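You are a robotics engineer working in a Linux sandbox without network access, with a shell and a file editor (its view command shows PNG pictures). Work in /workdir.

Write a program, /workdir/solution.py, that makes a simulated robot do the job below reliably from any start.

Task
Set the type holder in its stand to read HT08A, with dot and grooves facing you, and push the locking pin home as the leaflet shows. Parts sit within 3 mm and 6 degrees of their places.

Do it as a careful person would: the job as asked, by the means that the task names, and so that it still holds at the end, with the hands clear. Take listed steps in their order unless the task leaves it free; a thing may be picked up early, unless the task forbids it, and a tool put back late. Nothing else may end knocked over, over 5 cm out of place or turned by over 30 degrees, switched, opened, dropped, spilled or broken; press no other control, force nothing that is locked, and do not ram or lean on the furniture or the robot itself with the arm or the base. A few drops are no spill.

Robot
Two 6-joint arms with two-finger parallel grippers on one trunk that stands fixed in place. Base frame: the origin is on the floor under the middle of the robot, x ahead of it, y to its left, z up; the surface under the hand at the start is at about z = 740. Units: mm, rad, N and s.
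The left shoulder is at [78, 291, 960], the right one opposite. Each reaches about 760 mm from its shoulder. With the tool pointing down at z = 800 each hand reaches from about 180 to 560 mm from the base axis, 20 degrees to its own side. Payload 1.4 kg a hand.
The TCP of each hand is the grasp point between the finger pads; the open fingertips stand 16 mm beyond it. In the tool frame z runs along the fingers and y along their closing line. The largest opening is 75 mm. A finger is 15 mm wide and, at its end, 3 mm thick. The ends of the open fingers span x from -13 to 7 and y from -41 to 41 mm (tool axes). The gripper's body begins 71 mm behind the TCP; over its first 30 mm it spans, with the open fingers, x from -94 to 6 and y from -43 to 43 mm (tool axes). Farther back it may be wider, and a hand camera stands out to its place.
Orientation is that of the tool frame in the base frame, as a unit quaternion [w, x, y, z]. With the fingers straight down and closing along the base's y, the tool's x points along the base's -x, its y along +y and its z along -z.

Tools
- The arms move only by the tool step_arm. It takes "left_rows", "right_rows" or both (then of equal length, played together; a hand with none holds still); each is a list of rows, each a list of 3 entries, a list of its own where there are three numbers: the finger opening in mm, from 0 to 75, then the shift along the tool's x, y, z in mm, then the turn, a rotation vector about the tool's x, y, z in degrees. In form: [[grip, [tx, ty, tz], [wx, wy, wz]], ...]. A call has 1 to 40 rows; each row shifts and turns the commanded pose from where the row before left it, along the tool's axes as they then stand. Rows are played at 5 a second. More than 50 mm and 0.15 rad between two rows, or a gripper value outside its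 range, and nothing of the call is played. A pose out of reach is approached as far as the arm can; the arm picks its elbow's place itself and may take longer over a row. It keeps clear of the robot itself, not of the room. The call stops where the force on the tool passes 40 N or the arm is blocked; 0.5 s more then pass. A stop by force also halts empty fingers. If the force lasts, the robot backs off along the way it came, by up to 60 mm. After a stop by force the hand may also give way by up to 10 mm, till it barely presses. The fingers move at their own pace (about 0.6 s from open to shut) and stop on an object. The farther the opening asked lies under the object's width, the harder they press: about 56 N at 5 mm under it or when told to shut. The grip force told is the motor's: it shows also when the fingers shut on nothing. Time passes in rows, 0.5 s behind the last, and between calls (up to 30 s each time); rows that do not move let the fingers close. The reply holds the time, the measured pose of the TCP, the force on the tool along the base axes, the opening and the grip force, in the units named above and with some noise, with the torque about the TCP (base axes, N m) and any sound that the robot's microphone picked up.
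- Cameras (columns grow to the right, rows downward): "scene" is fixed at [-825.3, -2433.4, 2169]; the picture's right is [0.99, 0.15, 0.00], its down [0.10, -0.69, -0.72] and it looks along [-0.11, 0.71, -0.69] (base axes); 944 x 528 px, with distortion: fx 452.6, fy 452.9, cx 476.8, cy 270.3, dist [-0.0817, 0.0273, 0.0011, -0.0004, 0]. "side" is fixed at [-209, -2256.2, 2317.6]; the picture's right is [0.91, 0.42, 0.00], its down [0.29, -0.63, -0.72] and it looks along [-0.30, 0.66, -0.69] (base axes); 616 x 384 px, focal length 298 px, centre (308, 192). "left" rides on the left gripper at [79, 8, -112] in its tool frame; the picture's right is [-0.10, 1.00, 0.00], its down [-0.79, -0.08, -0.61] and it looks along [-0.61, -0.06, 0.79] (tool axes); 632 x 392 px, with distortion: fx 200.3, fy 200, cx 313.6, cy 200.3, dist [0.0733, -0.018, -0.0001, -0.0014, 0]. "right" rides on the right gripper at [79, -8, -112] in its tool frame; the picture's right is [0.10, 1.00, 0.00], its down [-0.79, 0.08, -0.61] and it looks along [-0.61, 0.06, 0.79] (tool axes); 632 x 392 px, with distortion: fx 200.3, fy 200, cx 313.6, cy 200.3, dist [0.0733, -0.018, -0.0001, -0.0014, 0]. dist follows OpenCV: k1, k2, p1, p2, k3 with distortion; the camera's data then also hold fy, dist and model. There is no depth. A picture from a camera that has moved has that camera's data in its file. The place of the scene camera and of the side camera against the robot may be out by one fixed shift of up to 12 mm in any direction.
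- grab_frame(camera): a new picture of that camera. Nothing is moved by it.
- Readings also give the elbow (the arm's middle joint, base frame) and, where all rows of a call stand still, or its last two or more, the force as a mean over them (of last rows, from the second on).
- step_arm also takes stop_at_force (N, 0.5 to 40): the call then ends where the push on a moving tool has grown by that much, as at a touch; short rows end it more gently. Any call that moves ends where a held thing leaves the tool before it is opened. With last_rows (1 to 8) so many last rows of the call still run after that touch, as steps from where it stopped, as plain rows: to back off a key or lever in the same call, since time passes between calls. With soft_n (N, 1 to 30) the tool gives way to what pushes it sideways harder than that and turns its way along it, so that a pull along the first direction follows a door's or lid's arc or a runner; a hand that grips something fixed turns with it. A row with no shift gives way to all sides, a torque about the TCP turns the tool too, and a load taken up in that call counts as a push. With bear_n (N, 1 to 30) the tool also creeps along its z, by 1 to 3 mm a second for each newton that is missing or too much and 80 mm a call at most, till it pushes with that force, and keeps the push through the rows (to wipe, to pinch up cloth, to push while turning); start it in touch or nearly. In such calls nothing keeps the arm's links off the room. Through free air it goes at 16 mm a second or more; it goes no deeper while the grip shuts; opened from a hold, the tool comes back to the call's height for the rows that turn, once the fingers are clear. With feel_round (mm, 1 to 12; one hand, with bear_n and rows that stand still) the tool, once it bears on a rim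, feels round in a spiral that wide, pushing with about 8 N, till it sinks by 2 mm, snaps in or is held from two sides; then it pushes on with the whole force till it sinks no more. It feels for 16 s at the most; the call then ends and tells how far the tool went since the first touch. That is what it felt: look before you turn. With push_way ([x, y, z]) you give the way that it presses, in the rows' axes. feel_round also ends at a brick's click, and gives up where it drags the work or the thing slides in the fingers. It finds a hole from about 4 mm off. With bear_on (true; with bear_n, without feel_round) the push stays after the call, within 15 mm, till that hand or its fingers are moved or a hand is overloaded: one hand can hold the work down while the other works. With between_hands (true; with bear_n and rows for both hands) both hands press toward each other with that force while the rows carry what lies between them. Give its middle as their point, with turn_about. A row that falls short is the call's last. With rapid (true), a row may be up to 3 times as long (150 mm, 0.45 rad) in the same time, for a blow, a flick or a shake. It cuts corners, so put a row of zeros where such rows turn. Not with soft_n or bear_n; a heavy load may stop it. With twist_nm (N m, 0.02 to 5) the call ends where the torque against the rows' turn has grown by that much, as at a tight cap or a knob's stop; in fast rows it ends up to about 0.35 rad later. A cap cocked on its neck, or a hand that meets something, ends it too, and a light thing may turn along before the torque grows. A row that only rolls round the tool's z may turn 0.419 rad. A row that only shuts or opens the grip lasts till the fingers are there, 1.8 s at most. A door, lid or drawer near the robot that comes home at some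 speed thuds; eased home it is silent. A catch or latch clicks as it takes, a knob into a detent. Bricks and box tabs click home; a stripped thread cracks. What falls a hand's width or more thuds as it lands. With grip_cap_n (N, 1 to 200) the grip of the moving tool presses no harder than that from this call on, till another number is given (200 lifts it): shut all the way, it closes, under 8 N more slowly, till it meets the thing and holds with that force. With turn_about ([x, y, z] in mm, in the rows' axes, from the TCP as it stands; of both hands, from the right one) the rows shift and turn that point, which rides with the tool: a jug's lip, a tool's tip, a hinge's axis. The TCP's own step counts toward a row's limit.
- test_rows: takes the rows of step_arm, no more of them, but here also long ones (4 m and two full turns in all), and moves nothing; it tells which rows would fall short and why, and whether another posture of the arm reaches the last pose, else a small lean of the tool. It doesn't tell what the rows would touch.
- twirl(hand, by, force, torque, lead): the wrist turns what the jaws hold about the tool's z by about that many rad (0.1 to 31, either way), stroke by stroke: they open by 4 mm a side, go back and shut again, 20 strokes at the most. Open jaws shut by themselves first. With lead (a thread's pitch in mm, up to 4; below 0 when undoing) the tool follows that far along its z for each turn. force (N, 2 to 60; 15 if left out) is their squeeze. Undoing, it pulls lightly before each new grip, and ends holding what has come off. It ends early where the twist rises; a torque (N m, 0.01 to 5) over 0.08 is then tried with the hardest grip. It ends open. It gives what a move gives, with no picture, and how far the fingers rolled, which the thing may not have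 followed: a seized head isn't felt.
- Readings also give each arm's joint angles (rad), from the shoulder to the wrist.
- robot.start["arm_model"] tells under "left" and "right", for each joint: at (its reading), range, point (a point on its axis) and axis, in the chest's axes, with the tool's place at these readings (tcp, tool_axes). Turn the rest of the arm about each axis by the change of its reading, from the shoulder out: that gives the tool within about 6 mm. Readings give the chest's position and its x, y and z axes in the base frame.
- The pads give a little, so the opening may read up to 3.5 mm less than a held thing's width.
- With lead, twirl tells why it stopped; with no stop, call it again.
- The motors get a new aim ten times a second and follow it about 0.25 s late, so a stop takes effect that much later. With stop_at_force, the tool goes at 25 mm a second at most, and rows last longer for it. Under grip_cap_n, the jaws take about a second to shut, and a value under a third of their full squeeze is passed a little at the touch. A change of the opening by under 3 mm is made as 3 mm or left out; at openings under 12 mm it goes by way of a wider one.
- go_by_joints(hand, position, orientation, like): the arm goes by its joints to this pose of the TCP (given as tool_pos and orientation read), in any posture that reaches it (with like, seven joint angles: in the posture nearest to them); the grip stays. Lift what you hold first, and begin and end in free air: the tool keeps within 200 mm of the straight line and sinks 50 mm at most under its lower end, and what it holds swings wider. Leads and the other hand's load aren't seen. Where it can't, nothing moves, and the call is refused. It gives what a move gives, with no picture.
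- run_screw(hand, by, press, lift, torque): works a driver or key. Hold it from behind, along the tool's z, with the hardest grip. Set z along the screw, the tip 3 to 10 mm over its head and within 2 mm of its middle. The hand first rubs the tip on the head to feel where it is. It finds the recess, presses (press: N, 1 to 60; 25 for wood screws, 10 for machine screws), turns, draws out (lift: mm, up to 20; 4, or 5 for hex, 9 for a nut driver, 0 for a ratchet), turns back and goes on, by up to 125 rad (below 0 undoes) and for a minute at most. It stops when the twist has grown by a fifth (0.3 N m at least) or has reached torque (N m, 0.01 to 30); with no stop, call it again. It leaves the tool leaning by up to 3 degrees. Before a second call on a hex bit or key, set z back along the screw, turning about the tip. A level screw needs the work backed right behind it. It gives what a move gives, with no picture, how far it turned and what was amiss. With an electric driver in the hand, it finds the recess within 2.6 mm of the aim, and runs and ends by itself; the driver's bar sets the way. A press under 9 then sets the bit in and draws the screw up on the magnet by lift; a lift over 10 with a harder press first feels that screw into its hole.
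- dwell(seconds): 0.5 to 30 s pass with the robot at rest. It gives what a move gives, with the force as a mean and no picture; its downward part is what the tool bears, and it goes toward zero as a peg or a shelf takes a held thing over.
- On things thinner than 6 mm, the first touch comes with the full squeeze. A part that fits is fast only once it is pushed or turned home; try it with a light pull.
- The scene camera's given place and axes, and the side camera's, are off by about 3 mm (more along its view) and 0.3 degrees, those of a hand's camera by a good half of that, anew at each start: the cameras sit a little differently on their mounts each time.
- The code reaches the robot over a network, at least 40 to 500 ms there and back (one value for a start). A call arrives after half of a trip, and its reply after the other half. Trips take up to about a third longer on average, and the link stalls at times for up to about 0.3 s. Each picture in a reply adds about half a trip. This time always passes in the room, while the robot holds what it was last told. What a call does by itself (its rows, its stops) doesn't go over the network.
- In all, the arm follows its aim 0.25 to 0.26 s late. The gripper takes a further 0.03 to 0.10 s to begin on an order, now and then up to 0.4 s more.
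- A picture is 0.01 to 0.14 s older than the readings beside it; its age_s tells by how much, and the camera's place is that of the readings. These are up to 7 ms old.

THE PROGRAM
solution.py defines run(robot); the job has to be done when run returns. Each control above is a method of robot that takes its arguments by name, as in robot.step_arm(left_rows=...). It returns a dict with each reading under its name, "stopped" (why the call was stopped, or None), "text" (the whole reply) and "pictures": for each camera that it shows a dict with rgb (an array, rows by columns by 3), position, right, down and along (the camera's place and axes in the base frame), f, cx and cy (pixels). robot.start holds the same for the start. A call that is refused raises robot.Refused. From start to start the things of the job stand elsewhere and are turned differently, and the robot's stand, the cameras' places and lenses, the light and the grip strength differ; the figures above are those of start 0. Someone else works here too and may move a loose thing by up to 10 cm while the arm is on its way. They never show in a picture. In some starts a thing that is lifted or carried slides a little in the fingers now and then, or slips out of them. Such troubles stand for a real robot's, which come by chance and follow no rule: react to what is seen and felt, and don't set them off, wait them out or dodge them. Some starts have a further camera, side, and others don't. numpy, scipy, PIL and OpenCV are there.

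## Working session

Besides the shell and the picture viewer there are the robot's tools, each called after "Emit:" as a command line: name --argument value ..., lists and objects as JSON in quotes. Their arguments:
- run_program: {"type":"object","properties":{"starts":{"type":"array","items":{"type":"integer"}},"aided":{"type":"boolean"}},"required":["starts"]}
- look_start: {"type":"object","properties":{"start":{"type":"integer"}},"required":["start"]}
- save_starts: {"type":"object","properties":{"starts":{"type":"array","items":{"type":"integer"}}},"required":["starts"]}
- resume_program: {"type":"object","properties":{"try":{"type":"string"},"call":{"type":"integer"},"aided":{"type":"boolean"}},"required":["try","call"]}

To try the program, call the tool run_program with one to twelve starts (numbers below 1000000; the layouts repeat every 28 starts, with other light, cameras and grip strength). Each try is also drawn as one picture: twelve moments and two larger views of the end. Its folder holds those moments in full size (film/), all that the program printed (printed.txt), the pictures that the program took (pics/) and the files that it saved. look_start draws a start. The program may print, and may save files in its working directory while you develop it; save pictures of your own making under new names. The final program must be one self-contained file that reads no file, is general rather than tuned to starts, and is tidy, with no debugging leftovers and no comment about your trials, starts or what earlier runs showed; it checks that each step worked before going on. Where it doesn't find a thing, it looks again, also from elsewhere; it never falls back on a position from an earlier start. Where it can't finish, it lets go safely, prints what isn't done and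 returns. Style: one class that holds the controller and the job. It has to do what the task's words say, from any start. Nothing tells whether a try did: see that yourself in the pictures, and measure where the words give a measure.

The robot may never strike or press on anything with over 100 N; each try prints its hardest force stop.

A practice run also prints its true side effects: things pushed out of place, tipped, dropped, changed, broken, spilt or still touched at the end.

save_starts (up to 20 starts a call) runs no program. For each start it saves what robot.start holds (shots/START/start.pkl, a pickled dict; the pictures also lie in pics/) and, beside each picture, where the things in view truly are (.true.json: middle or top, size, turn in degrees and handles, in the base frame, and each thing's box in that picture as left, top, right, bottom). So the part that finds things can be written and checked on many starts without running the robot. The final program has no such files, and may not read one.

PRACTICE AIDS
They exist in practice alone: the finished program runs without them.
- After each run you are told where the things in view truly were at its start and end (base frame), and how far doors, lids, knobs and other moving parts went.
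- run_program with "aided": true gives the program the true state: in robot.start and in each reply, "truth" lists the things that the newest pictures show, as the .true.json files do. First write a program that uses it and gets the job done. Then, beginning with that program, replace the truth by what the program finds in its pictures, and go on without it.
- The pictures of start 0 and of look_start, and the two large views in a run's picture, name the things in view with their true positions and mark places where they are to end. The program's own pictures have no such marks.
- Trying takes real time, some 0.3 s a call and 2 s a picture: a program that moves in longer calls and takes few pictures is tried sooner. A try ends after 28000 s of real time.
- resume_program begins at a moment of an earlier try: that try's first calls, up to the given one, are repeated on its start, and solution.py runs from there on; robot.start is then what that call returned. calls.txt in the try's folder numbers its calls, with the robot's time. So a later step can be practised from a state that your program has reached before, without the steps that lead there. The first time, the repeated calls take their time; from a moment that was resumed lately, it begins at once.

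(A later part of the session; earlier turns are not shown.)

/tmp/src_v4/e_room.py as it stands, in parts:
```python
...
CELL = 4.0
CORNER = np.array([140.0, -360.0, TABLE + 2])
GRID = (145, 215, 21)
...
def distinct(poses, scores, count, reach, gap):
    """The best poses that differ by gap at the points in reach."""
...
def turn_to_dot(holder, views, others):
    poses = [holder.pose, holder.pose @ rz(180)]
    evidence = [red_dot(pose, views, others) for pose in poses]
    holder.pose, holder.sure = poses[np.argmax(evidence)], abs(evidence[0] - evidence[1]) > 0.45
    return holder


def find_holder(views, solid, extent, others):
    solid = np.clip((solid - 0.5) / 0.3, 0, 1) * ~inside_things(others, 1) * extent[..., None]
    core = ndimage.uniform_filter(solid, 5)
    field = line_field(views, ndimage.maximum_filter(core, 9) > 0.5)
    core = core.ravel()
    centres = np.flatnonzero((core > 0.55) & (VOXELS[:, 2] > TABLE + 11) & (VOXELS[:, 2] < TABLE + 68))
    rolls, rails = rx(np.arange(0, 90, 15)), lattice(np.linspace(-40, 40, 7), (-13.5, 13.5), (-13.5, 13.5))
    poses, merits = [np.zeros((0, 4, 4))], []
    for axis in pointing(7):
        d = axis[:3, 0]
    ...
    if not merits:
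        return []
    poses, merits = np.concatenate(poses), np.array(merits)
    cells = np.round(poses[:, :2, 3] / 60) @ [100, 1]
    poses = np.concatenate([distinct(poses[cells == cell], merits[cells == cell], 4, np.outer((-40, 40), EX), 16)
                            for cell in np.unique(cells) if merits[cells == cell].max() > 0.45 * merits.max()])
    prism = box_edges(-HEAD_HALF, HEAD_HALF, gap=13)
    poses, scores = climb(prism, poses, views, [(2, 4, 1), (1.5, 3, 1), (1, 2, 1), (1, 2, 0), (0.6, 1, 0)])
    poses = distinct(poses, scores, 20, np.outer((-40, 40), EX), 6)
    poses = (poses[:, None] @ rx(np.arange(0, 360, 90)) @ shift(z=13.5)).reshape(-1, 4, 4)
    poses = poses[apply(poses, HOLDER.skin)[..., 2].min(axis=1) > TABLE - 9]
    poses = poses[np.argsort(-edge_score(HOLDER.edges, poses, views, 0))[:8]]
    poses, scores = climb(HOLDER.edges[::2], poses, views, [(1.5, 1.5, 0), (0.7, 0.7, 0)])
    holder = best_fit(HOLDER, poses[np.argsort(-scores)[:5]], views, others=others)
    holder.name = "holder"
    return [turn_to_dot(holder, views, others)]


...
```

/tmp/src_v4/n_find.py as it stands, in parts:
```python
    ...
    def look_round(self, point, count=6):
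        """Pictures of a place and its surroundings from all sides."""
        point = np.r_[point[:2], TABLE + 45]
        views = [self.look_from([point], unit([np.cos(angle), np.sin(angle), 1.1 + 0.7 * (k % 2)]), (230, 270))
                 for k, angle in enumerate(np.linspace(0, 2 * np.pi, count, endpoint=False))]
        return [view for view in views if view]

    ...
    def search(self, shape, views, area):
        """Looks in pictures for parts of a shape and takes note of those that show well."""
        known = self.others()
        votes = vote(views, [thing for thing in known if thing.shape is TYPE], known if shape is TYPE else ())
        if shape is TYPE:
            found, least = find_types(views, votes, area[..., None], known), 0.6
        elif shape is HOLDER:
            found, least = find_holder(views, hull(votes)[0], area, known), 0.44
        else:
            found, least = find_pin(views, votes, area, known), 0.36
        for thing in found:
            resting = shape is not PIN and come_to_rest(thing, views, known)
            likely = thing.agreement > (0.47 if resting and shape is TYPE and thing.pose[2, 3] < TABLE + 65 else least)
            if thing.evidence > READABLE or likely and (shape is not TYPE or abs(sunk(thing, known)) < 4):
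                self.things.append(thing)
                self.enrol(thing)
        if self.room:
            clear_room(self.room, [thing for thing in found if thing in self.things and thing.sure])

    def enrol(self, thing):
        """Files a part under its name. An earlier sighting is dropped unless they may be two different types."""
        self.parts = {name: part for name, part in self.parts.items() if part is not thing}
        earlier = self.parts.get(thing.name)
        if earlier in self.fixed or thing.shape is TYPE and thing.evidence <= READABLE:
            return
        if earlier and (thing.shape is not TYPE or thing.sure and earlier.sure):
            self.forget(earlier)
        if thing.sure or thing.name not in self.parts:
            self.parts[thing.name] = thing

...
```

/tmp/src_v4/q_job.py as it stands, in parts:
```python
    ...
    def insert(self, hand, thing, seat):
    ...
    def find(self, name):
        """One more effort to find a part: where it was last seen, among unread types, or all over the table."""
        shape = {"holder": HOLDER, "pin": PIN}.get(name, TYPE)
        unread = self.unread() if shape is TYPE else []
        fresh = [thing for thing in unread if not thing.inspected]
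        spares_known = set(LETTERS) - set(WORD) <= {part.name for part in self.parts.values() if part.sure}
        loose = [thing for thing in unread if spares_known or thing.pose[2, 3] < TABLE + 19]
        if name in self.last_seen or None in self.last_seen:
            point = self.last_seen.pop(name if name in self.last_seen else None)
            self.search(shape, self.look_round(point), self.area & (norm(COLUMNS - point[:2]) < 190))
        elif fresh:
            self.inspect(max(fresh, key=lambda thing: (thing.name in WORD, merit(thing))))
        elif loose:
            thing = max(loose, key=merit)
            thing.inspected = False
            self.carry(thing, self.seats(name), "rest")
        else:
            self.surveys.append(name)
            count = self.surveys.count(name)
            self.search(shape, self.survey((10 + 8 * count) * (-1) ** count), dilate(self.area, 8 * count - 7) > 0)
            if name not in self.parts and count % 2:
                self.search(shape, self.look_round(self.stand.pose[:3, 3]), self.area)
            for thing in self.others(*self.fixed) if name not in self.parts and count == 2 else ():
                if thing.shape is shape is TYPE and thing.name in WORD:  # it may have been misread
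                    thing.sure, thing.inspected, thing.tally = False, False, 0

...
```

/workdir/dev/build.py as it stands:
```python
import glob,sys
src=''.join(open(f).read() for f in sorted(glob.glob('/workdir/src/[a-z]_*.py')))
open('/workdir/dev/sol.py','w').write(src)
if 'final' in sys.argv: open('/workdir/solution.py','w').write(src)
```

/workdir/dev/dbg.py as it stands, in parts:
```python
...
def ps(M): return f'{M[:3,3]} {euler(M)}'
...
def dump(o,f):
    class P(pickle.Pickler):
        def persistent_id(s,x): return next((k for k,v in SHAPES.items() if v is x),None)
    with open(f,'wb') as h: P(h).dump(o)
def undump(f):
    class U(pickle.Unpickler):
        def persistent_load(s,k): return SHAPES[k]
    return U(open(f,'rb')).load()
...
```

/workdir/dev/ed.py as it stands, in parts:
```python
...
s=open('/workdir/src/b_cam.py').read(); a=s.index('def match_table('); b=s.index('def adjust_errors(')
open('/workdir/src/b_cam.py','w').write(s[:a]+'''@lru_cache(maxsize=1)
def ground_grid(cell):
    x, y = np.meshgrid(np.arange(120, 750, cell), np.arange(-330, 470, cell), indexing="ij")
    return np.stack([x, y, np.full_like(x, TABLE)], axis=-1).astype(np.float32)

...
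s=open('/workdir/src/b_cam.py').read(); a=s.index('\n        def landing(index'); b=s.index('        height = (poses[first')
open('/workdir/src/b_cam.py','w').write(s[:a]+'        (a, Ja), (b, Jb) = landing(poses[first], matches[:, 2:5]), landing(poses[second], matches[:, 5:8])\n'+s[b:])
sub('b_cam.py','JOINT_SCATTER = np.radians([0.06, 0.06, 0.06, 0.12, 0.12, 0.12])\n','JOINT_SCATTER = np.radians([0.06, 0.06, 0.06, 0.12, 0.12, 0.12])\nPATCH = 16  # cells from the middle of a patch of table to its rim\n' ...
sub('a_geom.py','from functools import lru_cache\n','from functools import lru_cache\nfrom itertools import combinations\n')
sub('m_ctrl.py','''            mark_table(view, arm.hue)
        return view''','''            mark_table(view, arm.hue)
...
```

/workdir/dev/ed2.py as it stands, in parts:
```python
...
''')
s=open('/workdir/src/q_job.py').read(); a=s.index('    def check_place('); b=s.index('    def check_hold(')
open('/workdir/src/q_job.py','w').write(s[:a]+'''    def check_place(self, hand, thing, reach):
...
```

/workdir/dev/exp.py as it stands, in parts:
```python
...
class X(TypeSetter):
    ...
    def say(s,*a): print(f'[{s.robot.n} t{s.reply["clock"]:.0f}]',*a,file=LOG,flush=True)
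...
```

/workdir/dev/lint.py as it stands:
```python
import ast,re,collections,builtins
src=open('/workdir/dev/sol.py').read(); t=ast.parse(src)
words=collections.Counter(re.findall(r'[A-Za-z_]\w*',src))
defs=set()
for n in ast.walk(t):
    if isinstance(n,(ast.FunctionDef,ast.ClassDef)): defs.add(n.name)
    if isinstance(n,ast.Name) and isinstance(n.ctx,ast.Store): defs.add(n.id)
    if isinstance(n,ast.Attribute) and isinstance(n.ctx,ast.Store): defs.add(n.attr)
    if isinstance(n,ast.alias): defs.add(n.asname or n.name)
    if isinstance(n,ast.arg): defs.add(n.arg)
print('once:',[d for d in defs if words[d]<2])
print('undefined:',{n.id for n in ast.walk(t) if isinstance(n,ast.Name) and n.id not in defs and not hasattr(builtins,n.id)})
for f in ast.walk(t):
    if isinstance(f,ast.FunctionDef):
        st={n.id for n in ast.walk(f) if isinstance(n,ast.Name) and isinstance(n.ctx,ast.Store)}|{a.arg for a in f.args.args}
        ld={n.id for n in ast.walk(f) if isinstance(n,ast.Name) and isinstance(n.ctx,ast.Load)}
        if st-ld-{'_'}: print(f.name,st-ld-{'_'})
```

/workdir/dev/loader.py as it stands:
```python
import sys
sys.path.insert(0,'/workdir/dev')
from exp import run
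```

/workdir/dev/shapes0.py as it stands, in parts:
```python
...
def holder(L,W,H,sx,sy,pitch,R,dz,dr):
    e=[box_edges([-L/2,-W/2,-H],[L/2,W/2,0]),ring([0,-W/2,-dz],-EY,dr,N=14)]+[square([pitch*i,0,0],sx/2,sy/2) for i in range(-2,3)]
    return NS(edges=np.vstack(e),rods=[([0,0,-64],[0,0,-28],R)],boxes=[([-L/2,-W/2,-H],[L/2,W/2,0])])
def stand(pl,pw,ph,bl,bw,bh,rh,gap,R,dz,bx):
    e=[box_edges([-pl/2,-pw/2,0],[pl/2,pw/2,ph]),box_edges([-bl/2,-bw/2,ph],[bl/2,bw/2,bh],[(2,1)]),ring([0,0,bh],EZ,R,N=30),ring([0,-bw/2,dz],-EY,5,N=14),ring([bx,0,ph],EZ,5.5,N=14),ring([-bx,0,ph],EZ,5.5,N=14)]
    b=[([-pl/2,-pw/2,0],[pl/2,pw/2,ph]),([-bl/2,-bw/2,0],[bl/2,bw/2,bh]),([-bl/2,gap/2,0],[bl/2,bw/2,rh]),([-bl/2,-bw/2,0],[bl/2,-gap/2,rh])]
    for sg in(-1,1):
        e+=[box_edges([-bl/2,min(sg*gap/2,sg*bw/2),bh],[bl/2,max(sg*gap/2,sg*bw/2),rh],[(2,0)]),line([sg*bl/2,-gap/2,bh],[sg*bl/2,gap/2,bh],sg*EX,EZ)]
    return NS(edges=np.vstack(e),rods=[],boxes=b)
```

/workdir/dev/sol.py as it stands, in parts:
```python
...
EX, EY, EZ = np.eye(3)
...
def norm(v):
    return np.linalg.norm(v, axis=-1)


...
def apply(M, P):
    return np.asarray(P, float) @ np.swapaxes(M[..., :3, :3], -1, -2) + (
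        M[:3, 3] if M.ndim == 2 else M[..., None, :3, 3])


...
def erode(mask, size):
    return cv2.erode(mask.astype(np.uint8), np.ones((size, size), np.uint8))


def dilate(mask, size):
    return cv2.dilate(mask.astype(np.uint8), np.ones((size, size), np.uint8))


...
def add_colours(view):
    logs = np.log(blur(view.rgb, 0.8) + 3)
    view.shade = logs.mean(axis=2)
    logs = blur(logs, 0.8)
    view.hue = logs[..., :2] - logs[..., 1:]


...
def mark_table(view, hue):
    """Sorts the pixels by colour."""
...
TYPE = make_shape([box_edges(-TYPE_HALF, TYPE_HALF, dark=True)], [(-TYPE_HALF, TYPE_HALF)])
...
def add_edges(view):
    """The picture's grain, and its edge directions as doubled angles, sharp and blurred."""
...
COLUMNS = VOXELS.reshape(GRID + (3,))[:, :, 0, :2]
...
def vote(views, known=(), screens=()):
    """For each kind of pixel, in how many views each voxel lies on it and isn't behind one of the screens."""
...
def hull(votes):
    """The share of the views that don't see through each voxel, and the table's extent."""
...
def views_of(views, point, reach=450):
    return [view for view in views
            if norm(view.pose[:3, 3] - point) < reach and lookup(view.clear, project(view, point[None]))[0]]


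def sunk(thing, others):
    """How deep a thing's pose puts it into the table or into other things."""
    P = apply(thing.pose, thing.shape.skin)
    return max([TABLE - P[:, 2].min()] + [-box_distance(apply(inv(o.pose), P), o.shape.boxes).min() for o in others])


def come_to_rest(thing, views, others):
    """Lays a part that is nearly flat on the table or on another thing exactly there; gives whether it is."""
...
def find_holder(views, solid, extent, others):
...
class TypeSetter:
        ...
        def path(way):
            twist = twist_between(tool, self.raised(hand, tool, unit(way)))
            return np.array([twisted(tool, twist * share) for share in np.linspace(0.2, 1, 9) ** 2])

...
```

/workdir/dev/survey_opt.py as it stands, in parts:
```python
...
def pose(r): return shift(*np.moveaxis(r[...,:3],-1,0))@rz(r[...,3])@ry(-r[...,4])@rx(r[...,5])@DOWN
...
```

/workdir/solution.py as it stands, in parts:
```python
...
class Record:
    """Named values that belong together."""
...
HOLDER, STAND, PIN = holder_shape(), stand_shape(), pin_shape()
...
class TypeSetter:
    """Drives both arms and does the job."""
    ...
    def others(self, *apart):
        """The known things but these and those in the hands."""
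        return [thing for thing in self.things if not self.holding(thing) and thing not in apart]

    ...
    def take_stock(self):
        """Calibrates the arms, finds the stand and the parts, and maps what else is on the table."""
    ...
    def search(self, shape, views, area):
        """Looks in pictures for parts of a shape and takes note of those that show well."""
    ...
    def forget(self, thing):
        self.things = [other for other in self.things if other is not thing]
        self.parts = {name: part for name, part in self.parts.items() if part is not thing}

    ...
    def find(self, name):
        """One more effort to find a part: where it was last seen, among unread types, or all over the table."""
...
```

```bash
cd /workdir && cp dev/todo.py dev/todo_work.py && cat dev/todo_work.py && sed -n 1,30p dev/bench.py | cut -c1-200 && grep -n "def dump" -A8 dev/dbg.py | cut -c1-200; cat > dev/todo.py <<'E'
def logged_search(s, shape, views, area):
    if shape is HOLDER:
        keep=[Record(**{k:x for k,x in v.__dict__.items() if k in('pose','lens','rgb','clear','hand')}) for v in views]
        dump(Record(views=keep,area=area,known=s.others(),room=s.room,hue={h:a.hue for h,a in s.arms.items()},stand=s.stand),f'{s.robot.n:03d}_hs.pkl')
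    TypeSetter.search(s, shape, views, area)
    if shape is HOLDER:
        T=s.parts.get('holder'); s.say('search',len(views),T and (ps(T.pose),T.agreement,T.samples,T.sure))
X.search=logged_search
j.take_stock()
for _ in range(2):
    if 'holder' in j.parts: j.forget(j.parts['holder'])
    if _==0 or '158' in os.getcwd(): j.find('holder')
E
cp dev/loader.py solution.py
```

```text
j.work()
import re,glob,sys,numpy as np
np.set_printoptions(precision=2,suppress=True,linewidth=160)
R=[]
for f in sorted(glob.glob(f'/workdir/runs/{sys.argv[1]}_*/log.txt')):
    for l in open(f):
        if ' plan ' in l and 'low' in l: name=l.split()[3]; hand=l.split()[4]
        if 'BENCH' in l: R.append([float(x) for x in l.split('BENCH')[1].split('[')[0].split()]+[int(f.split('start')[1].split('/')[0])*10+'HT08A'.find(name)])
R=np.array(R); print(len(R),R[:,0].mean())
for c in range(1,R.shape[1]-4): print(c,{v:(round(R[R[:,c]==v,0].mean(),2),(R[:,c]==v).sum()) for v in np.unique(R[:,c])})
for c in range(R.shape[1]-4,R.shape[1]-1): print(c,[round(R[(R[:,c]>=a)&(R[:,c]<=a+1),0].mean(),2) for a in(-2,-1,0,1)])
print({int(v):round(R[R[:,-1]==v,0].mean(),2) for v in np.unique(R[:,-1])})
for a,b in((1,2),(1,3),(2,3),(1,4)): print(a,b,{(u,v):round(R[(R[:,a]==u)&(R[:,b]==v),0].mean(),2) for u in np.unique(R[:,a]) for v in np.unique(R[:,b])})
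91:def dump(o,f):
92-    class P(pickle.Pickler):
93-        def persistent_id(s,x): return next((k for k,v in SHAPES.items() if v is x),None)
94-    with open(f,'wb') as h: P(h).dump(o)
95-def undump(f):
96-    class U(pickle.Unpickler):
97-        def persistent_load(s,k): return SHAPES[k]
98-    return U(open(f,'rb')).load()
99-def gdesc(G): return f"{G[:3,3]+PAD*G[:3,2]} x{G[:3,0].round(1)} z{G[:3,2].round(1)}"
```

Emit:
run_program --starts '[158,195]' --aided true

```text
start 158: the program ran to its end; ended at 412 s after 183 calls; force stops 0; side effects: none; picture: runs/140_start158/film.png
truly, at the start (base frame, mm): type holder middle [569.0, 415.0, 773.0], turned -80.0 degrees; figure eight type middle [495.0, 104.0, 769.0], turned 41.0 degrees; letter a type middle [381.0, -96.0, 761.0], turned 94.0 degrees; letter h type middle [330.0, 76.0, 761.0], turned -150.0 degrees; figure zero type middle [489.0, 386.0, 761.0], turned -121.0 degrees; letter t type middle [487.0, 2.0, 761.0], turned -77.0 degrees; locking pin middle [442.0, 74.0, 745.0], turned -179.0 degrees; knurled nut middle [320.0, -375.0, 752.0], turned -90.0 degrees; large collet middle [315.0, -295.0, 760.0], turned -90.0 degrees; letter v type middle [317.0, 269.0, 767.0], turned -90.0 degrees; small collet middle [315.0, -230.0, 760.0], turned -90.0 degrees; letter m type middle [363.0, 223.0, 767.0], turned -90.0 degrees; letter x type middle [317.0, 177.0, 767.0], turned -90.0 degrees; type block middle [340.0, 200.0, 748.0], turned -90.0 degrees; medium collet middle [315.0, -165.0, 760.0], turned -90.0 degrees; chuck body middle [405.0, -168.0, 779.0], turned -90.0 degrees
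truly, at the end (base frame, mm): type holder middle [569.0, 415.0, 773.0], turned -80.0 degrees; figure eight type middle [495.0, 104.0, 769.0], turned 41.0 degrees; letter a type middle [381.0, -96.0, 761.0], turned 94.0 degrees; letter h type middle [330.0, 76.0, 761.0], turned -150.0 degrees; figure zero type middle [489.0, 386.0, 761.0], turned -121.0 degrees; letter t type middle [487.0, 2.0, 761.0], turned -77.0 degrees; locking pin middle [442.0, 74.0, 745.0], turned -179.0 degrees; letter v type middle [317.0, 269.0, 767.0], turned -90.0 degrees; knurled nut middle [320.0, -375.0, 752.0], turned -90.0 degrees; large collet middle [315.0, -295.0, 760.0], turned -90.0 degrees; letter m type middle [363.0, 223.0, 767.0], turned -90.0 degrees; letter x type middle [317.0, 177.0, 767.0], turned -90.0 degrees; type block middle [340.0, 200.0, 748.0], turned -90.0 degrees; small collet middle [315.0, -230.0, 760.0], turned -90.0 degrees; chuck body middle [405.0, -168.0, 779.0], turned -90.0 degrees; medium collet middle [315.0, -165.0, 760.0], turned -90.0 degrees

start 195: the program ran to its end; ended at 257 s after 116 calls; force stops 0; side effects: none; picture: runs/140_start195/film.png
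truly, at the start (base frame, mm): type holder middle [349.0, 41.0, 773.0], turned -112.0 degrees; figure eight type middle [633.0, 109.0, 761.0], turned -109.0 degrees; letter a type middle [525.0, 182.0, 761.0], turned 95.0 degrees; letter h type middle [344.0, -57.0, 761.0], turned -154.0 degrees; figure zero type middle [402.0, -46.0, 761.0], turned 108.0 degrees; letter t type middle [413.0, -126.0, 761.0], turned 26.0 degrees; locking pin middle [494.0, -160.0, 745.0], turned 26.0 degrees; letter v type middle [417.0, 169.0, 767.0], turned -90.0 degrees; letter x type middle [417.0, 77.0, 767.0], turned -90.0 degrees; letter m type middle [463.0, 123.0, 767.0], turned -90.0 degrees; type block middle [440.0, 100.0, 748.0], turned -90.0 degrees; medium collet middle [415.0, -265.0, 760.0], turned -90.0 degrees; pin rest middle [488.0, -77.0, 752.0], turned -119.0 degrees; chuck body middle [505.0, -268.0, 779.0], turned -90.0 degrees; small collet middle [415.0, -330.0, 760.0], turned -90.0 degrees; chuck body middle [575.0, -268.0, 779.0], turned -90.0 degrees
truly, at the end (base frame, mm): type holder middle [349.0, 41.0, 773.0], turned -112.0 degrees; figure eight type middle [633.0, 109.0, 761.0], turned -109.0 degrees; letter a type middle [525.0, 182.0, 761.0], turned 95.0 degrees; letter h type middle [344.0, -57.0, 761.0], turned -154.0 degrees; figure zero type middle [402.0, -46.0, 761.0], turned 108.0 degrees; letter t type middle [413.0, -126.0, 761.0], turned 26.0 degrees; locking pin middle [494.0, -160.0, 745.0], turned 26.0 degrees; large collet middle [415.0, -395.0, 760.0], turned -90.0 degrees; small collet middle [415.0, -330.0, 760.0], turned -90.0 degrees; medium collet middle [415.0, -265.0, 760.0], turned -90.0 degrees; knurled nut middle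 [420.0, -475.0, 752.0], turned -90.0 degrees; letter v type middle [417.0, 169.0, 767.0], turned -90.0 degrees; chuck body middle [505.0, -268.0, 779.0], turned -90.0 degrees; letter x type middle [417.0, 77.0, 767.0], turned -90.0 degrees; letter m type middle [463.0, 123.0, 767.0], turned -90.0 degrees; type block middle [440.0, 100.0, 748.0], turned -90.0 degrees
```

```bash
cd /workdir && cp dev/final_v4.py solution.py; for s in 158 195; do ./L $s; ls runs/140_start$s/*.pkl; done
```

```text
runs/140_start158
[62 t117] search 20 None
[62 t117] stock pin:0.56 M:0.76 X:0.76 T:0.78 H:0.70 A:0.74 V:0.76 0:0.65? 8:0.61 unread 1 stand [456.01 148.98 740.48] [ -0.05   0.08 -90.16]
[118 t254] search 18 None
[130 t283] search 6 None
[130 t283]   find holder False unread 1
[183 t412] search 17 ('[653.92  49.6  747.82] [-163.45   -1.25  -84.18]', np.float64(0.5478222905809815), 605.0, np.False_)
[183 t412]   find holder [653.92  49.6  747.82] [-163.45   -1.25  -84.18] unread 1
[183 t412] end 198
runs/140_start158/062_hs.pkl
runs/140_start158/118_hs.pkl
runs/140_start158/130_hs.pkl
runs/140_start158/183_hs.pkl
runs/140_start195
[62 t116] search 20 ('[340.38  33.34 805.92] [   0.11    0.14 -112.86]', np.float64(0.5999491862219493), 1207.0, np.True_)
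[62 t116] stock holder:0.60 pin:0.66 H:0.78 V:0.80 T:0.77 M:0.74 A:0.67 0:0.77 X:0.75 8:0.76 unread 0 stand [561.78  37.48 739.89] [ -0.33   0.14 -91.51]
[116 t257] search 17 ('[340.98  33.16 806.1 ] [   0.28    0.02 -112.89]', np.float64(0.6188697205872035), 1472.0, np.True_)
[116 t257]   find holder [340.98  33.16 806.1 ] [   0.28    0.02 -112.89] unread 0
[116 t257] end 115
runs/140_start195/062_hs.pkl
runs/140_start195/116_hs.pkl
```

```bash
cd /workdir && cp dev/todo_work.py dev/todo.py && cat > dev/tmp6.py <<'E'
from dbg import *
import sol
from multiprocessing import Pool
def load(f):
    r=undump(f)
    for v in r.views:
        v.voxels=None; v.tinted=None; add_colours(v); add_edges(v); mark_table(v,r.hue[v.hand])
    return r
def job(f):
    r=load(f); out=[f]
    votes=vote(r.views,[t for t in r.known if t.shape is TYPE],())
    solid,ext=hull(votes)
    tx,ty=(569-14,415-2) if '158' in f else (340,33)
    i,k=int((tx-140)/4),int((ty+360)/4)
    out.append(f'area at truth {r.area[i,k]} ext {ext[i,k]} wall {r.room and r.room.wall} solid {solid[i,k,::3].round(2)} nviews {len(views_of(r.views,np.array([tx,ty,790.])))}')
    for name,area in (('as is',r.area),('near',norm(COLUMNS-[tx,ty])<70),('masked',r.area&(norm(COLUMNS-[tx,ty])>80)),('wide masked',(dilate(r.area,9)>0)&(norm(COLUMNS-[tx,ty])>80))):
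        t0=time.time()
        for T in find_holder(r.views,solid,area,r.known):
            rest=come_to_rest(T,r.views,r.known)
            P=apply(T.pose,HOLDER.skin)
            out.append(f'  {name}: {ps(T.pose)} a{T.agreement:.2f} n{T.samples} sure {T.sure} rest {rest} sunk {sunk(T,r.known):.1f} low {P[:,2].min():.0f} {time.time()-t0:.0f}s')
    im=np.dstack([r.area*90+ext*60,solid[:,:,8]*255,solid[:,:,14]*255]).astype(np.uint8)[::-1,::-1]
    im=cv2.resize(im,None,fx=3,fy=3,interpolation=0); cv2.circle(im,((214-k)*3,(144-i)*3),8,(255,255,255),1)
    return '\n'.join(out),im
if __name__=='__main__':
    F=sorted(glob.glob('runs/140_start*/*_hs.pkl'))
    R=Pool(4).map(job,F)
    for t,_ in R: print(t)
    I=[im for _,im in R]
    cv2.imwrite('pics/hs.png',np.vstack([np.hstack(I[i:i+2]) for i in (0,2,4)]))
E
nproc; time python3 dev/tmp6.py
```

```text
2
runs/140_start158/062_hs.pkl
area at truth True ext True wall None solid [1.  0.4 0.6 1.  1.  1.  1. ] nviews 3
  as is: [631.91  29.34 762.54] [161.33   0.13 -83.1 ] a0.42 n699.0 sure True rest False sunk -18.1 low 758 22s
  near: [548.87 412.83 811.13] [  9.64   5.78 -69.4 ] a0.41 n177.0 sure True rest False sunk -3.0 low 743 7s
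  masked: [648.09  33.79 771.58] [108.86  -0.02  96.76] a0.39 n680.0 sure True rest False sunk -18.8 low 759 17s
  wide masked: [652.57  29.91 753.22] [-156.77   -0.16  -83.49] a0.49 n614.0 sure False rest False sunk -7.8 low 748 28s
runs/140_start158/118_hs.pkl
area at truth True ext True wall 488.0 solid [0.75 0.75 0.83 1.   1.   1.   1.  ] nviews 3
  as is: [629.15  25.79 766.32] [153.75   2.35 -82.27] a0.39 n627.0 sure True rest False sunk -18.4 low 758 20s
  near: [567.65 433.93 787.26] [104.24 -11.56 108.12] a0.37 n111.0 sure False rest False sunk -25.0 low 765 7s
  masked: [ 407.51 -152.66  740.5 ] [179.16  -0.24 179.87] a0.40 n1232.0 sure True rest True sunk -0.1 low 740 17s
  wide masked: [657.98  35.4  740.51] [-157.79    0.04  -83.36] a0.49 n358.0 sure False rest False sunk 4.6 low 735 23s
runs/140_start158/130_hs.pkl
area at truth True ext False wall 488.0 solid [1. 1. 1. 1. 1. 1. 1.] nviews 0
  as is: [630.91  30.7  758.91] [150.83  -1.65 -85.5 ] a0.32 n605.0 sure True rest False sunk -11.0 low 751 73s
  near: [590.91 384.01 750.52] [136.23   7.03  29.85] a0.36 n85.0 sure False rest False sunk 4.5 low 735 8s
  masked: [630.91  30.7  758.91] [150.83  -1.65 -85.5 ] a0.32 n605.0 sure True rest False sunk -11.0 low 751 53s
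  wide masked: [650.83  30.9  755.37] [-155.12    1.03  -82.79] a0.36 n728.0 sure True rest False sunk -8.8 low 749 29s
runs/140_start158/183_hs.pkl
area at truth True ext True wall 488.0 solid [1.   1.   0.67 1.   1.   1.   1.  ] nviews 3
  as is: [653.92  49.6  747.82] [-163.45   -1.25  -84.18] a0.55 n605.0 sure False rest False sunk -2.9 low 743 30s
  near: [555.64 414.44 806.75] [ -0.1    0.07 -80.25] a0.49 n406.0 sure True rest True sunk 0.3 low 740 9s
  masked: [662.82  43.83 765.9 ] [72.95 -0.39 96.86] a0.50 n578.0 sure True rest False sunk 2.4 low 738 28s
  wide masked: [655.84  30.03 747.89] [-163.53    1.65  -82.63] a0.52 n521.0 sure False rest False sunk -2.7 low 743 36s
runs/140_start195/062_hs.pkl
area at truth True ext True wall None solid [1.   1.   1.   0.78 0.89 1.   1.  ] nviews 9
  as is: [340.38  33.34 805.92] [   0.11    0.14 -112.86] a0.60 n1207.0 sure True rest True sunk 1.1 low 739 20s
  near: [340.37  33.35 805.91] [   0.11    0.14 -112.86] a0.60 n1207.0 sure True rest True sunk 1.1 low 739 9s
  masked: [614.37 234.27 801.08] [130.81  -1.49 -87.75] a0.40 n380.0 sure True rest False sunk -49.6 low 790 13s
  wide masked: [695.01  37.15 754.09] [-150.54    5.23  -83.24] a0.54 n322.0 sure False rest False sunk -3.2 low 743 19s
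runs/140_start195/116_hs.pkl
area at truth True ext True wall 416.0 solid [1.   1.   1.   1.   1.   0.95 0.89] nviews 8
  as is: [340.98  33.16 806.1 ] [   0.28    0.02 -112.89] a0.62 n1472.0 sure True rest True sunk 0.9 low 739 20s
  near: [340.99  33.16 806.11] [   0.28    0.03 -112.88] a0.62 n1472.0 sure True rest True sunk 0.9 low 739 8s
  masked: [674.77  54.68 758.25] [165.68   1.11 -85.45] a0.42 n252.0 sure True rest False sunk -14.0 low 754 14s
  wide masked: [693.21  35.45 756.99] [-150.51   -2.86  -88.07] a0.60 n168.0 sure False rest False sunk -8.0 low 748 15s
real	2m45.003s
user	5m8.936s
sys	0m10.514s
```

View /workdir/pics/hs.png

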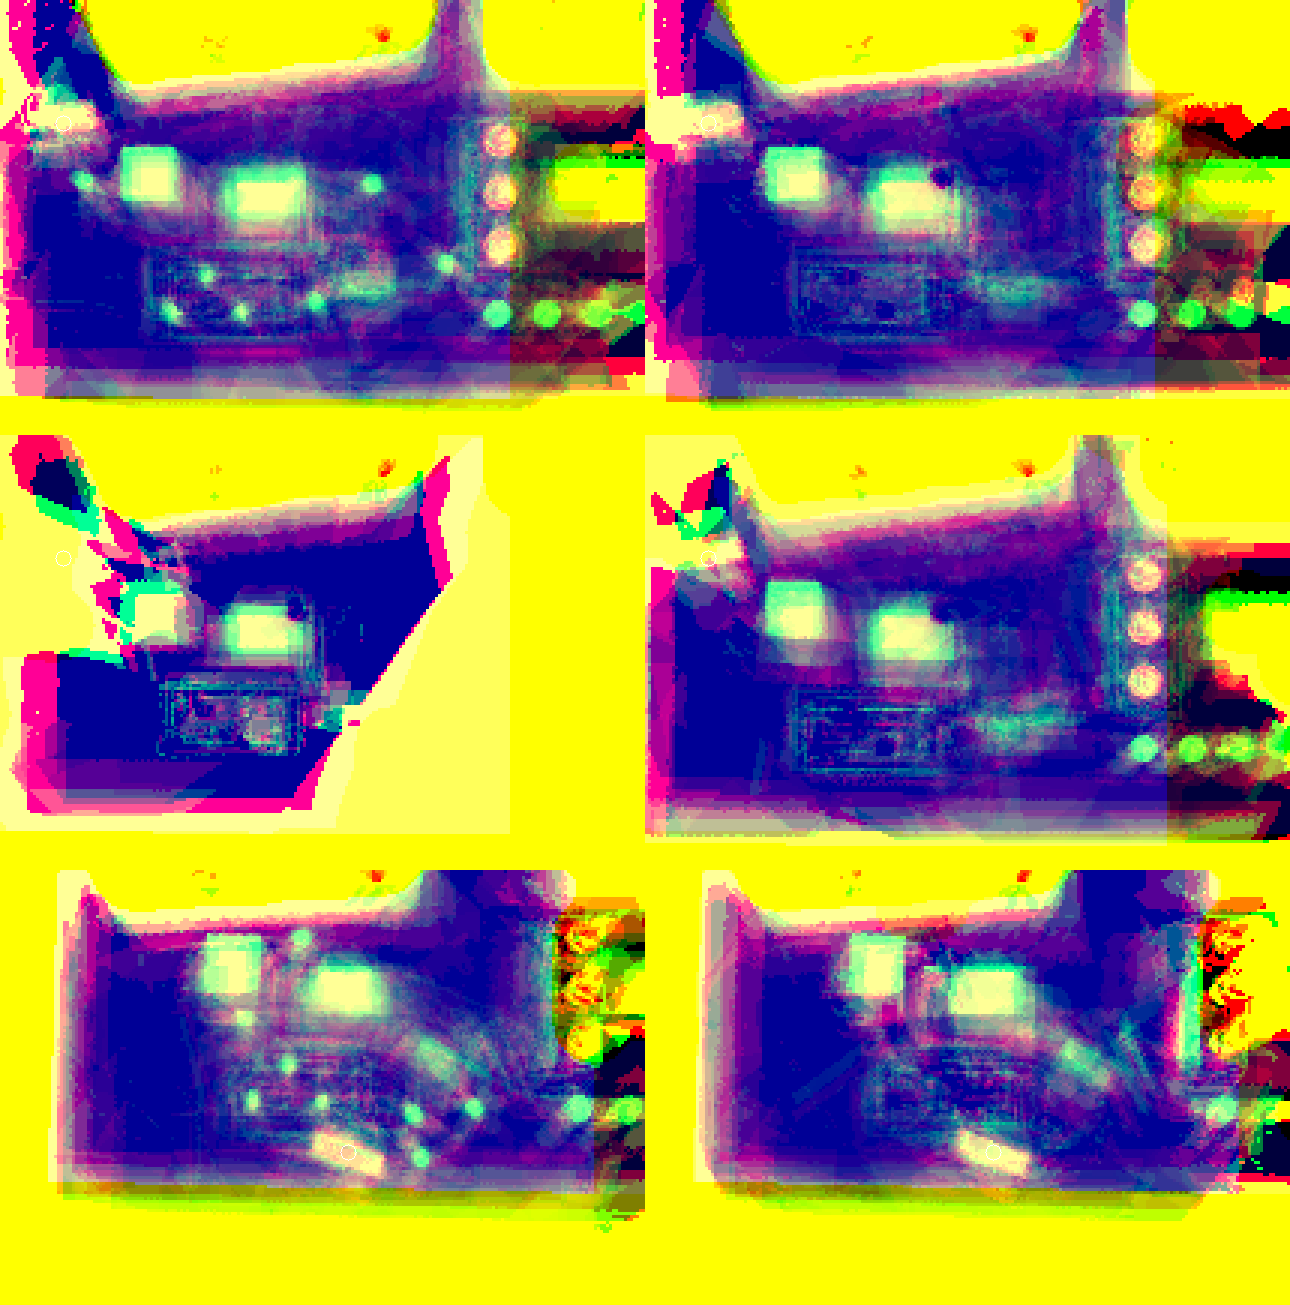

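```bash
cd /workdir && sed -n 39,43p src/e_room.py && python3 - <<'E'
import sys
sys.path.insert(0,'dev'); from sub import sub
sub('src/e_room.py','''def find_holder(views, solid, extent, others):
''','''def borne(poses, table):
    """Whether poses are level or over the table's bare extent, unlike those that fit a leaflet's drawings."""
    cells = np.clip(np.round((poses[:, :2, 3] - CORNER[:2]) / CELL).astype(int), 0, np.array(GRID[:2]) - 1)
    return (erode(table, 3)[tuple(cells.T)] > 0) | (np.abs(poses[:, 2, :3]).max(axis=1) > 0.985)


def find_holder(views, solid, extent, table, others):
''')
sub('src/e_room.py','''    poses = distinct(poses, scores, 20, np.outer((-40, 40), EX), 6)
''','''    poses = distinct(poses, scores * borne(poses, table), 20, np.outer((-40, 40), EX), 6)
''')
sub('src/e_room.py','''    holder.name = "holder"
    return [turn_to_dot(holder, views, others)]
''','''    holder.name = "holder"
    return [turn_to_dot(holder, views, others)] if borne(holder.pose[None], table)[0] else []
''')
sub('src/n_find.py','find_holder(views, hull(votes)[0], area, known)','find_holder(views, hull(votes)[0], area, self.area, known)')
sub('src/n_find.py','''    def enrol(self, thing):
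''','''    def search_round(self, shape, point):
        self.search(shape, self.look_round(point), self.area & (norm(COLUMNS - point[:2]) < 190))

    def enrol(self, thing):
''')
sub('src/q_job.py','''            point = self.last_seen.pop(name if name in self.last_seen else None)
            self.search(shape, self.look_round(point), self.area & (norm(COLUMNS - point[:2]) < 190))
''','''            self.search_round(shape, self.last_seen.pop(name if name in self.last_seen else None))
''')
sub('src/q_job.py','''            if name not in self.parts and count % 2:
                self.search(shape, self.look_round(self.stand.pose[:3, 3]), self.area)
''','''            far_corner = np.array([self.stand.pose[0, 3] + 50, self.room.wall - 110])
            for point in (far_corner, self.stand.pose[:3, 3]) if count % 2 else ():  # what a survey shows least well
                if name not in self.parts:
                    self.search_round(shape, point)
''')
E
sed -n '/^def edge_score/,/^def pointing/p' src/e_room.py; grep -n "^def erode" -A4 src/*.py; python3 dev/build.py && cat > dev/tmp7.py <<'E'
from dbg import *
from tmp6 import load
from multiprocessing import Pool
def job(a):
    f,mask=a
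    r=load(f); table=undump(f.rsplit('/',1)[0]+'/062_hs.pkl').area
    solid,ext=hull(vote(r.views,[t for t in r.known if t.shape is TYPE],()))
    area=(dilate(r.area,9)>0)&(norm(COLUMNS-[340,33])>80) if mask else r.area
    return a,[(ps(T.pose),round(T.agreement,2),T.samples,T.sure) for T in find_holder(r.views,solid,area,table,r.known)]
if __name__=='__main__':
    for r in Pool(2).map(job,[('runs/140_start158/183_hs.pkl',0),('runs/140_start195/116_hs.pkl',1),('runs/140_start158/062_hs.pkl',0),('runs/140_start195/062_hs.pkl',1)],1): print(r)
E
time python3 dev/tmp7.py
```

```text
def at_voxels(volume, P, order=0):
    index = np.moveaxis((P - CORNER) / CELL, -1, 0)
    return ndimage.map_coordinates(volume, index, order=order, mode="nearest")


def edge_score(edges, poses, views, level, others=()):
    """How well the edges lie on those of the pictures at each pose."""
    poses, edges = poses.astype(np.float32), edges.astype(np.float32)
    total, count = np.zeros(len(poses)), np.zeros(len(poses))
    for view in views:
        near = np.flatnonzero(np.all(np.abs(project(view, poses[:, :3, 3]) / view.lens.size - 0.5) < 0.6, axis=1)
                              & (norm(poses[:, :3, 3] - view.pose[:3, 3]) < 450))
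        if len(near):
            seen = inv(view.pose).astype(np.float32) @ poses[near]
            uv = to_pixels(view.lens, apply(seen, edges[:, 0]))
            along = doubled(to_pixels(view.lens, apply(seen, edges[:, 0] + edges[:, 1])) - uv)
            shown = facing(edges, -np.einsum("nji,nj->ni", seen[:, :3, :3], seen[:, :3, 3])) * lookup(view.clear, uv)
            if others:
                shown *= ~hidden(view, apply(poses[near], edges[:, 0]), others)
            total[near] += np.sum(np.sum(sample(view.fields[level], uv) * along, axis=2) * shown, axis=1)
            count[near] += shown.sum(axis=1)
    return total / (count + 0.4 * len(edges))


def distinct(poses, scores, count, reach, gap):
    """The best poses that differ by gap at the points in reach."""
    order = np.argsort(-scores)[:200 * count]
    marks, kept = apply(poses[order], reach).reshape(len(order), -1), []
    open_ = np.ones(len(order), bool)
    while open_.any() and len(kept) < count:
        kept.append(open_.argmax())
        open_ &= norm(marks - marks[kept[-1]]) > gap
    return poses[order[kept]]


def climb(edges, poses, views, rounds, turning=(1, 1, 1), tries=40, others=()):
    """Shakes each pose towards a better score, by (mm, degrees, blur level) a round."""
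    random = np.random.default_rng(0)
    for move, degrees, level in rounds:
        x = random.normal(size=(len(poses), tries, 6)) * np.r_[[move] * 3, np.radians(degrees) * np.array(turning)]
        x[:, 0] = 0
        shaken = np.repeat(poses[:, None], tries, axis=1)
        shaken[..., :3, 3] += x[..., :3]
        shaken[..., :3, :3] = (Rotation.from_rotvec(x[..., 3:].reshape(-1, 3)).as_matrix()
                               .reshape(x.shape[:2] + (3, 3)) @ shaken[..., :3, :3])
        scores = edge_score(edges, shaken.reshape(-1, 4, 4), views, level, others).reshape(-1, tries)
        poses = shaken[np.arange(len(poses)), scores.argmax(axis=1)]
    return poses, scores.max(axis=1)


def pointing(step, lowest=0, highest=90):
src/b_cam.py:53:def erode(mask, size):
src/b_cam.py-54-    return cv2.erode(mask.astype(np.uint8), np.ones((size, size), np.uint8))
src/b_cam.py-55-
src/b_cam.py-56-
src/b_cam.py-57-def dilate(mask, size):
(('runs/140_start158/183_hs.pkl', 0), [('[555.68 414.64 806.42] [  0.59   0.44 -80.19]', np.float64(0.5), 367.0, np.True_)])
(('runs/140_start195/116_hs.pkl', 1), [('[ 473.72 -263.29  740.53] [178.82   1.21 -91.05]', np.float64(0.4), 425.0, np.True_)])
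(('runs/140_start158/062_hs.pkl', 0), [('[629.99  39.6  763.64] [161.27  -3.86 -85.96]', np.float64(0.41), 746.0, np.True_)])
(('runs/140_start195/062_hs.pkl', 1), [('[634.94 261.73 795.19] [138.95   7.76  89.48]', np.float64(0.35), 330.0, np.False_)])
real	0m32.546s
user	1m0.689s
sys	0m1.015s
```

```bash
cd /workdir && sed -i 's/return (erode(table, 3)\[tuple(cells.T)\] > 0)/return (erode(table, 7)[tuple(cells.T)] > 0)/' src/e_room.py && awk 'length>120' src/*.py; python3 dev/build.py && python3 dev/lint.py; python3 dev/build.py final && cp solution.py dev/final_v5.py && rm -rf /tmp/src_v5 && cp -r src /tmp/src_v5 && diff dev/final_v4.py solution.py; python3 -c "import ast;ast.parse(open('solution.py').read())"
```

```text
once: ['run', 'UNSEEN']
undefined: {'mishap', 'trouble'}
1069c1069,1075
< def find_holder(views, solid, extent, others):
---
> def borne(poses, table):
>     """Whether poses are level or over the table's bare extent, unlike those that fit a leaflet's drawings."""
>     cells = np.clip(np.round((poses[:, :2, 3] - CORNER[:2]) / CELL).astype(int), 0, np.array(GRID[:2]) - 1)
>     return (erode(table, 7)[tuple(cells.T)] > 0) | (np.abs(poses[:, 2, :3]).max(axis=1) > 0.985)
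> 
> 
> def find_holder(views, solid, extent, table, others):
1096c1102
<     poses = distinct(poses, scores, 20, np.outer((-40, 40), EX), 6)
---
>     poses = distinct(poses, scores * borne(poses, table), 20, np.outer((-40, 40), EX), 6)
1103c1109
<     return [turn_to_dot(holder, views, others)]
---
>     return [turn_to_dot(holder, views, others)] if borne(holder.pose[None], table)[0] else []
1942c1948
<             found, least = find_holder(views, hull(votes)[0], area, known), 0.44
---
>             found, least = find_holder(views, hull(votes)[0], area, self.area, known), 0.44
1953a1960,1962
>     def search_round(self, shape, point):
>         self.search(shape, self.look_round(point), self.area & (norm(COLUMNS - point[:2]) < 190))
> 
2518,2519c2527
<             point = self.last_seen.pop(name if name in self.last_seen else None)
<             self.search(shape, self.look_round(point), self.area & (norm(COLUMNS - point[:2]) < 190))
---
>             self.search_round(shape, self.last_seen.pop(name if name in self.last_seen else None))
2530,2531c2538,2541
<             if name not in self.parts and count % 2:
<                 self.search(shape, self.look_round(self.stand.pose[:3, 3]), self.area)
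---
>             far_corner = np.array([self.stand.pose[0, 3] + 50, self.room.wall - 110])
>             for point in (far_corner, self.stand.pose[:3, 3]) if count % 2 else ():  # what a survey shows least well
>                 if name not in self.parts:
>                     self.search_round(shape, point)
```

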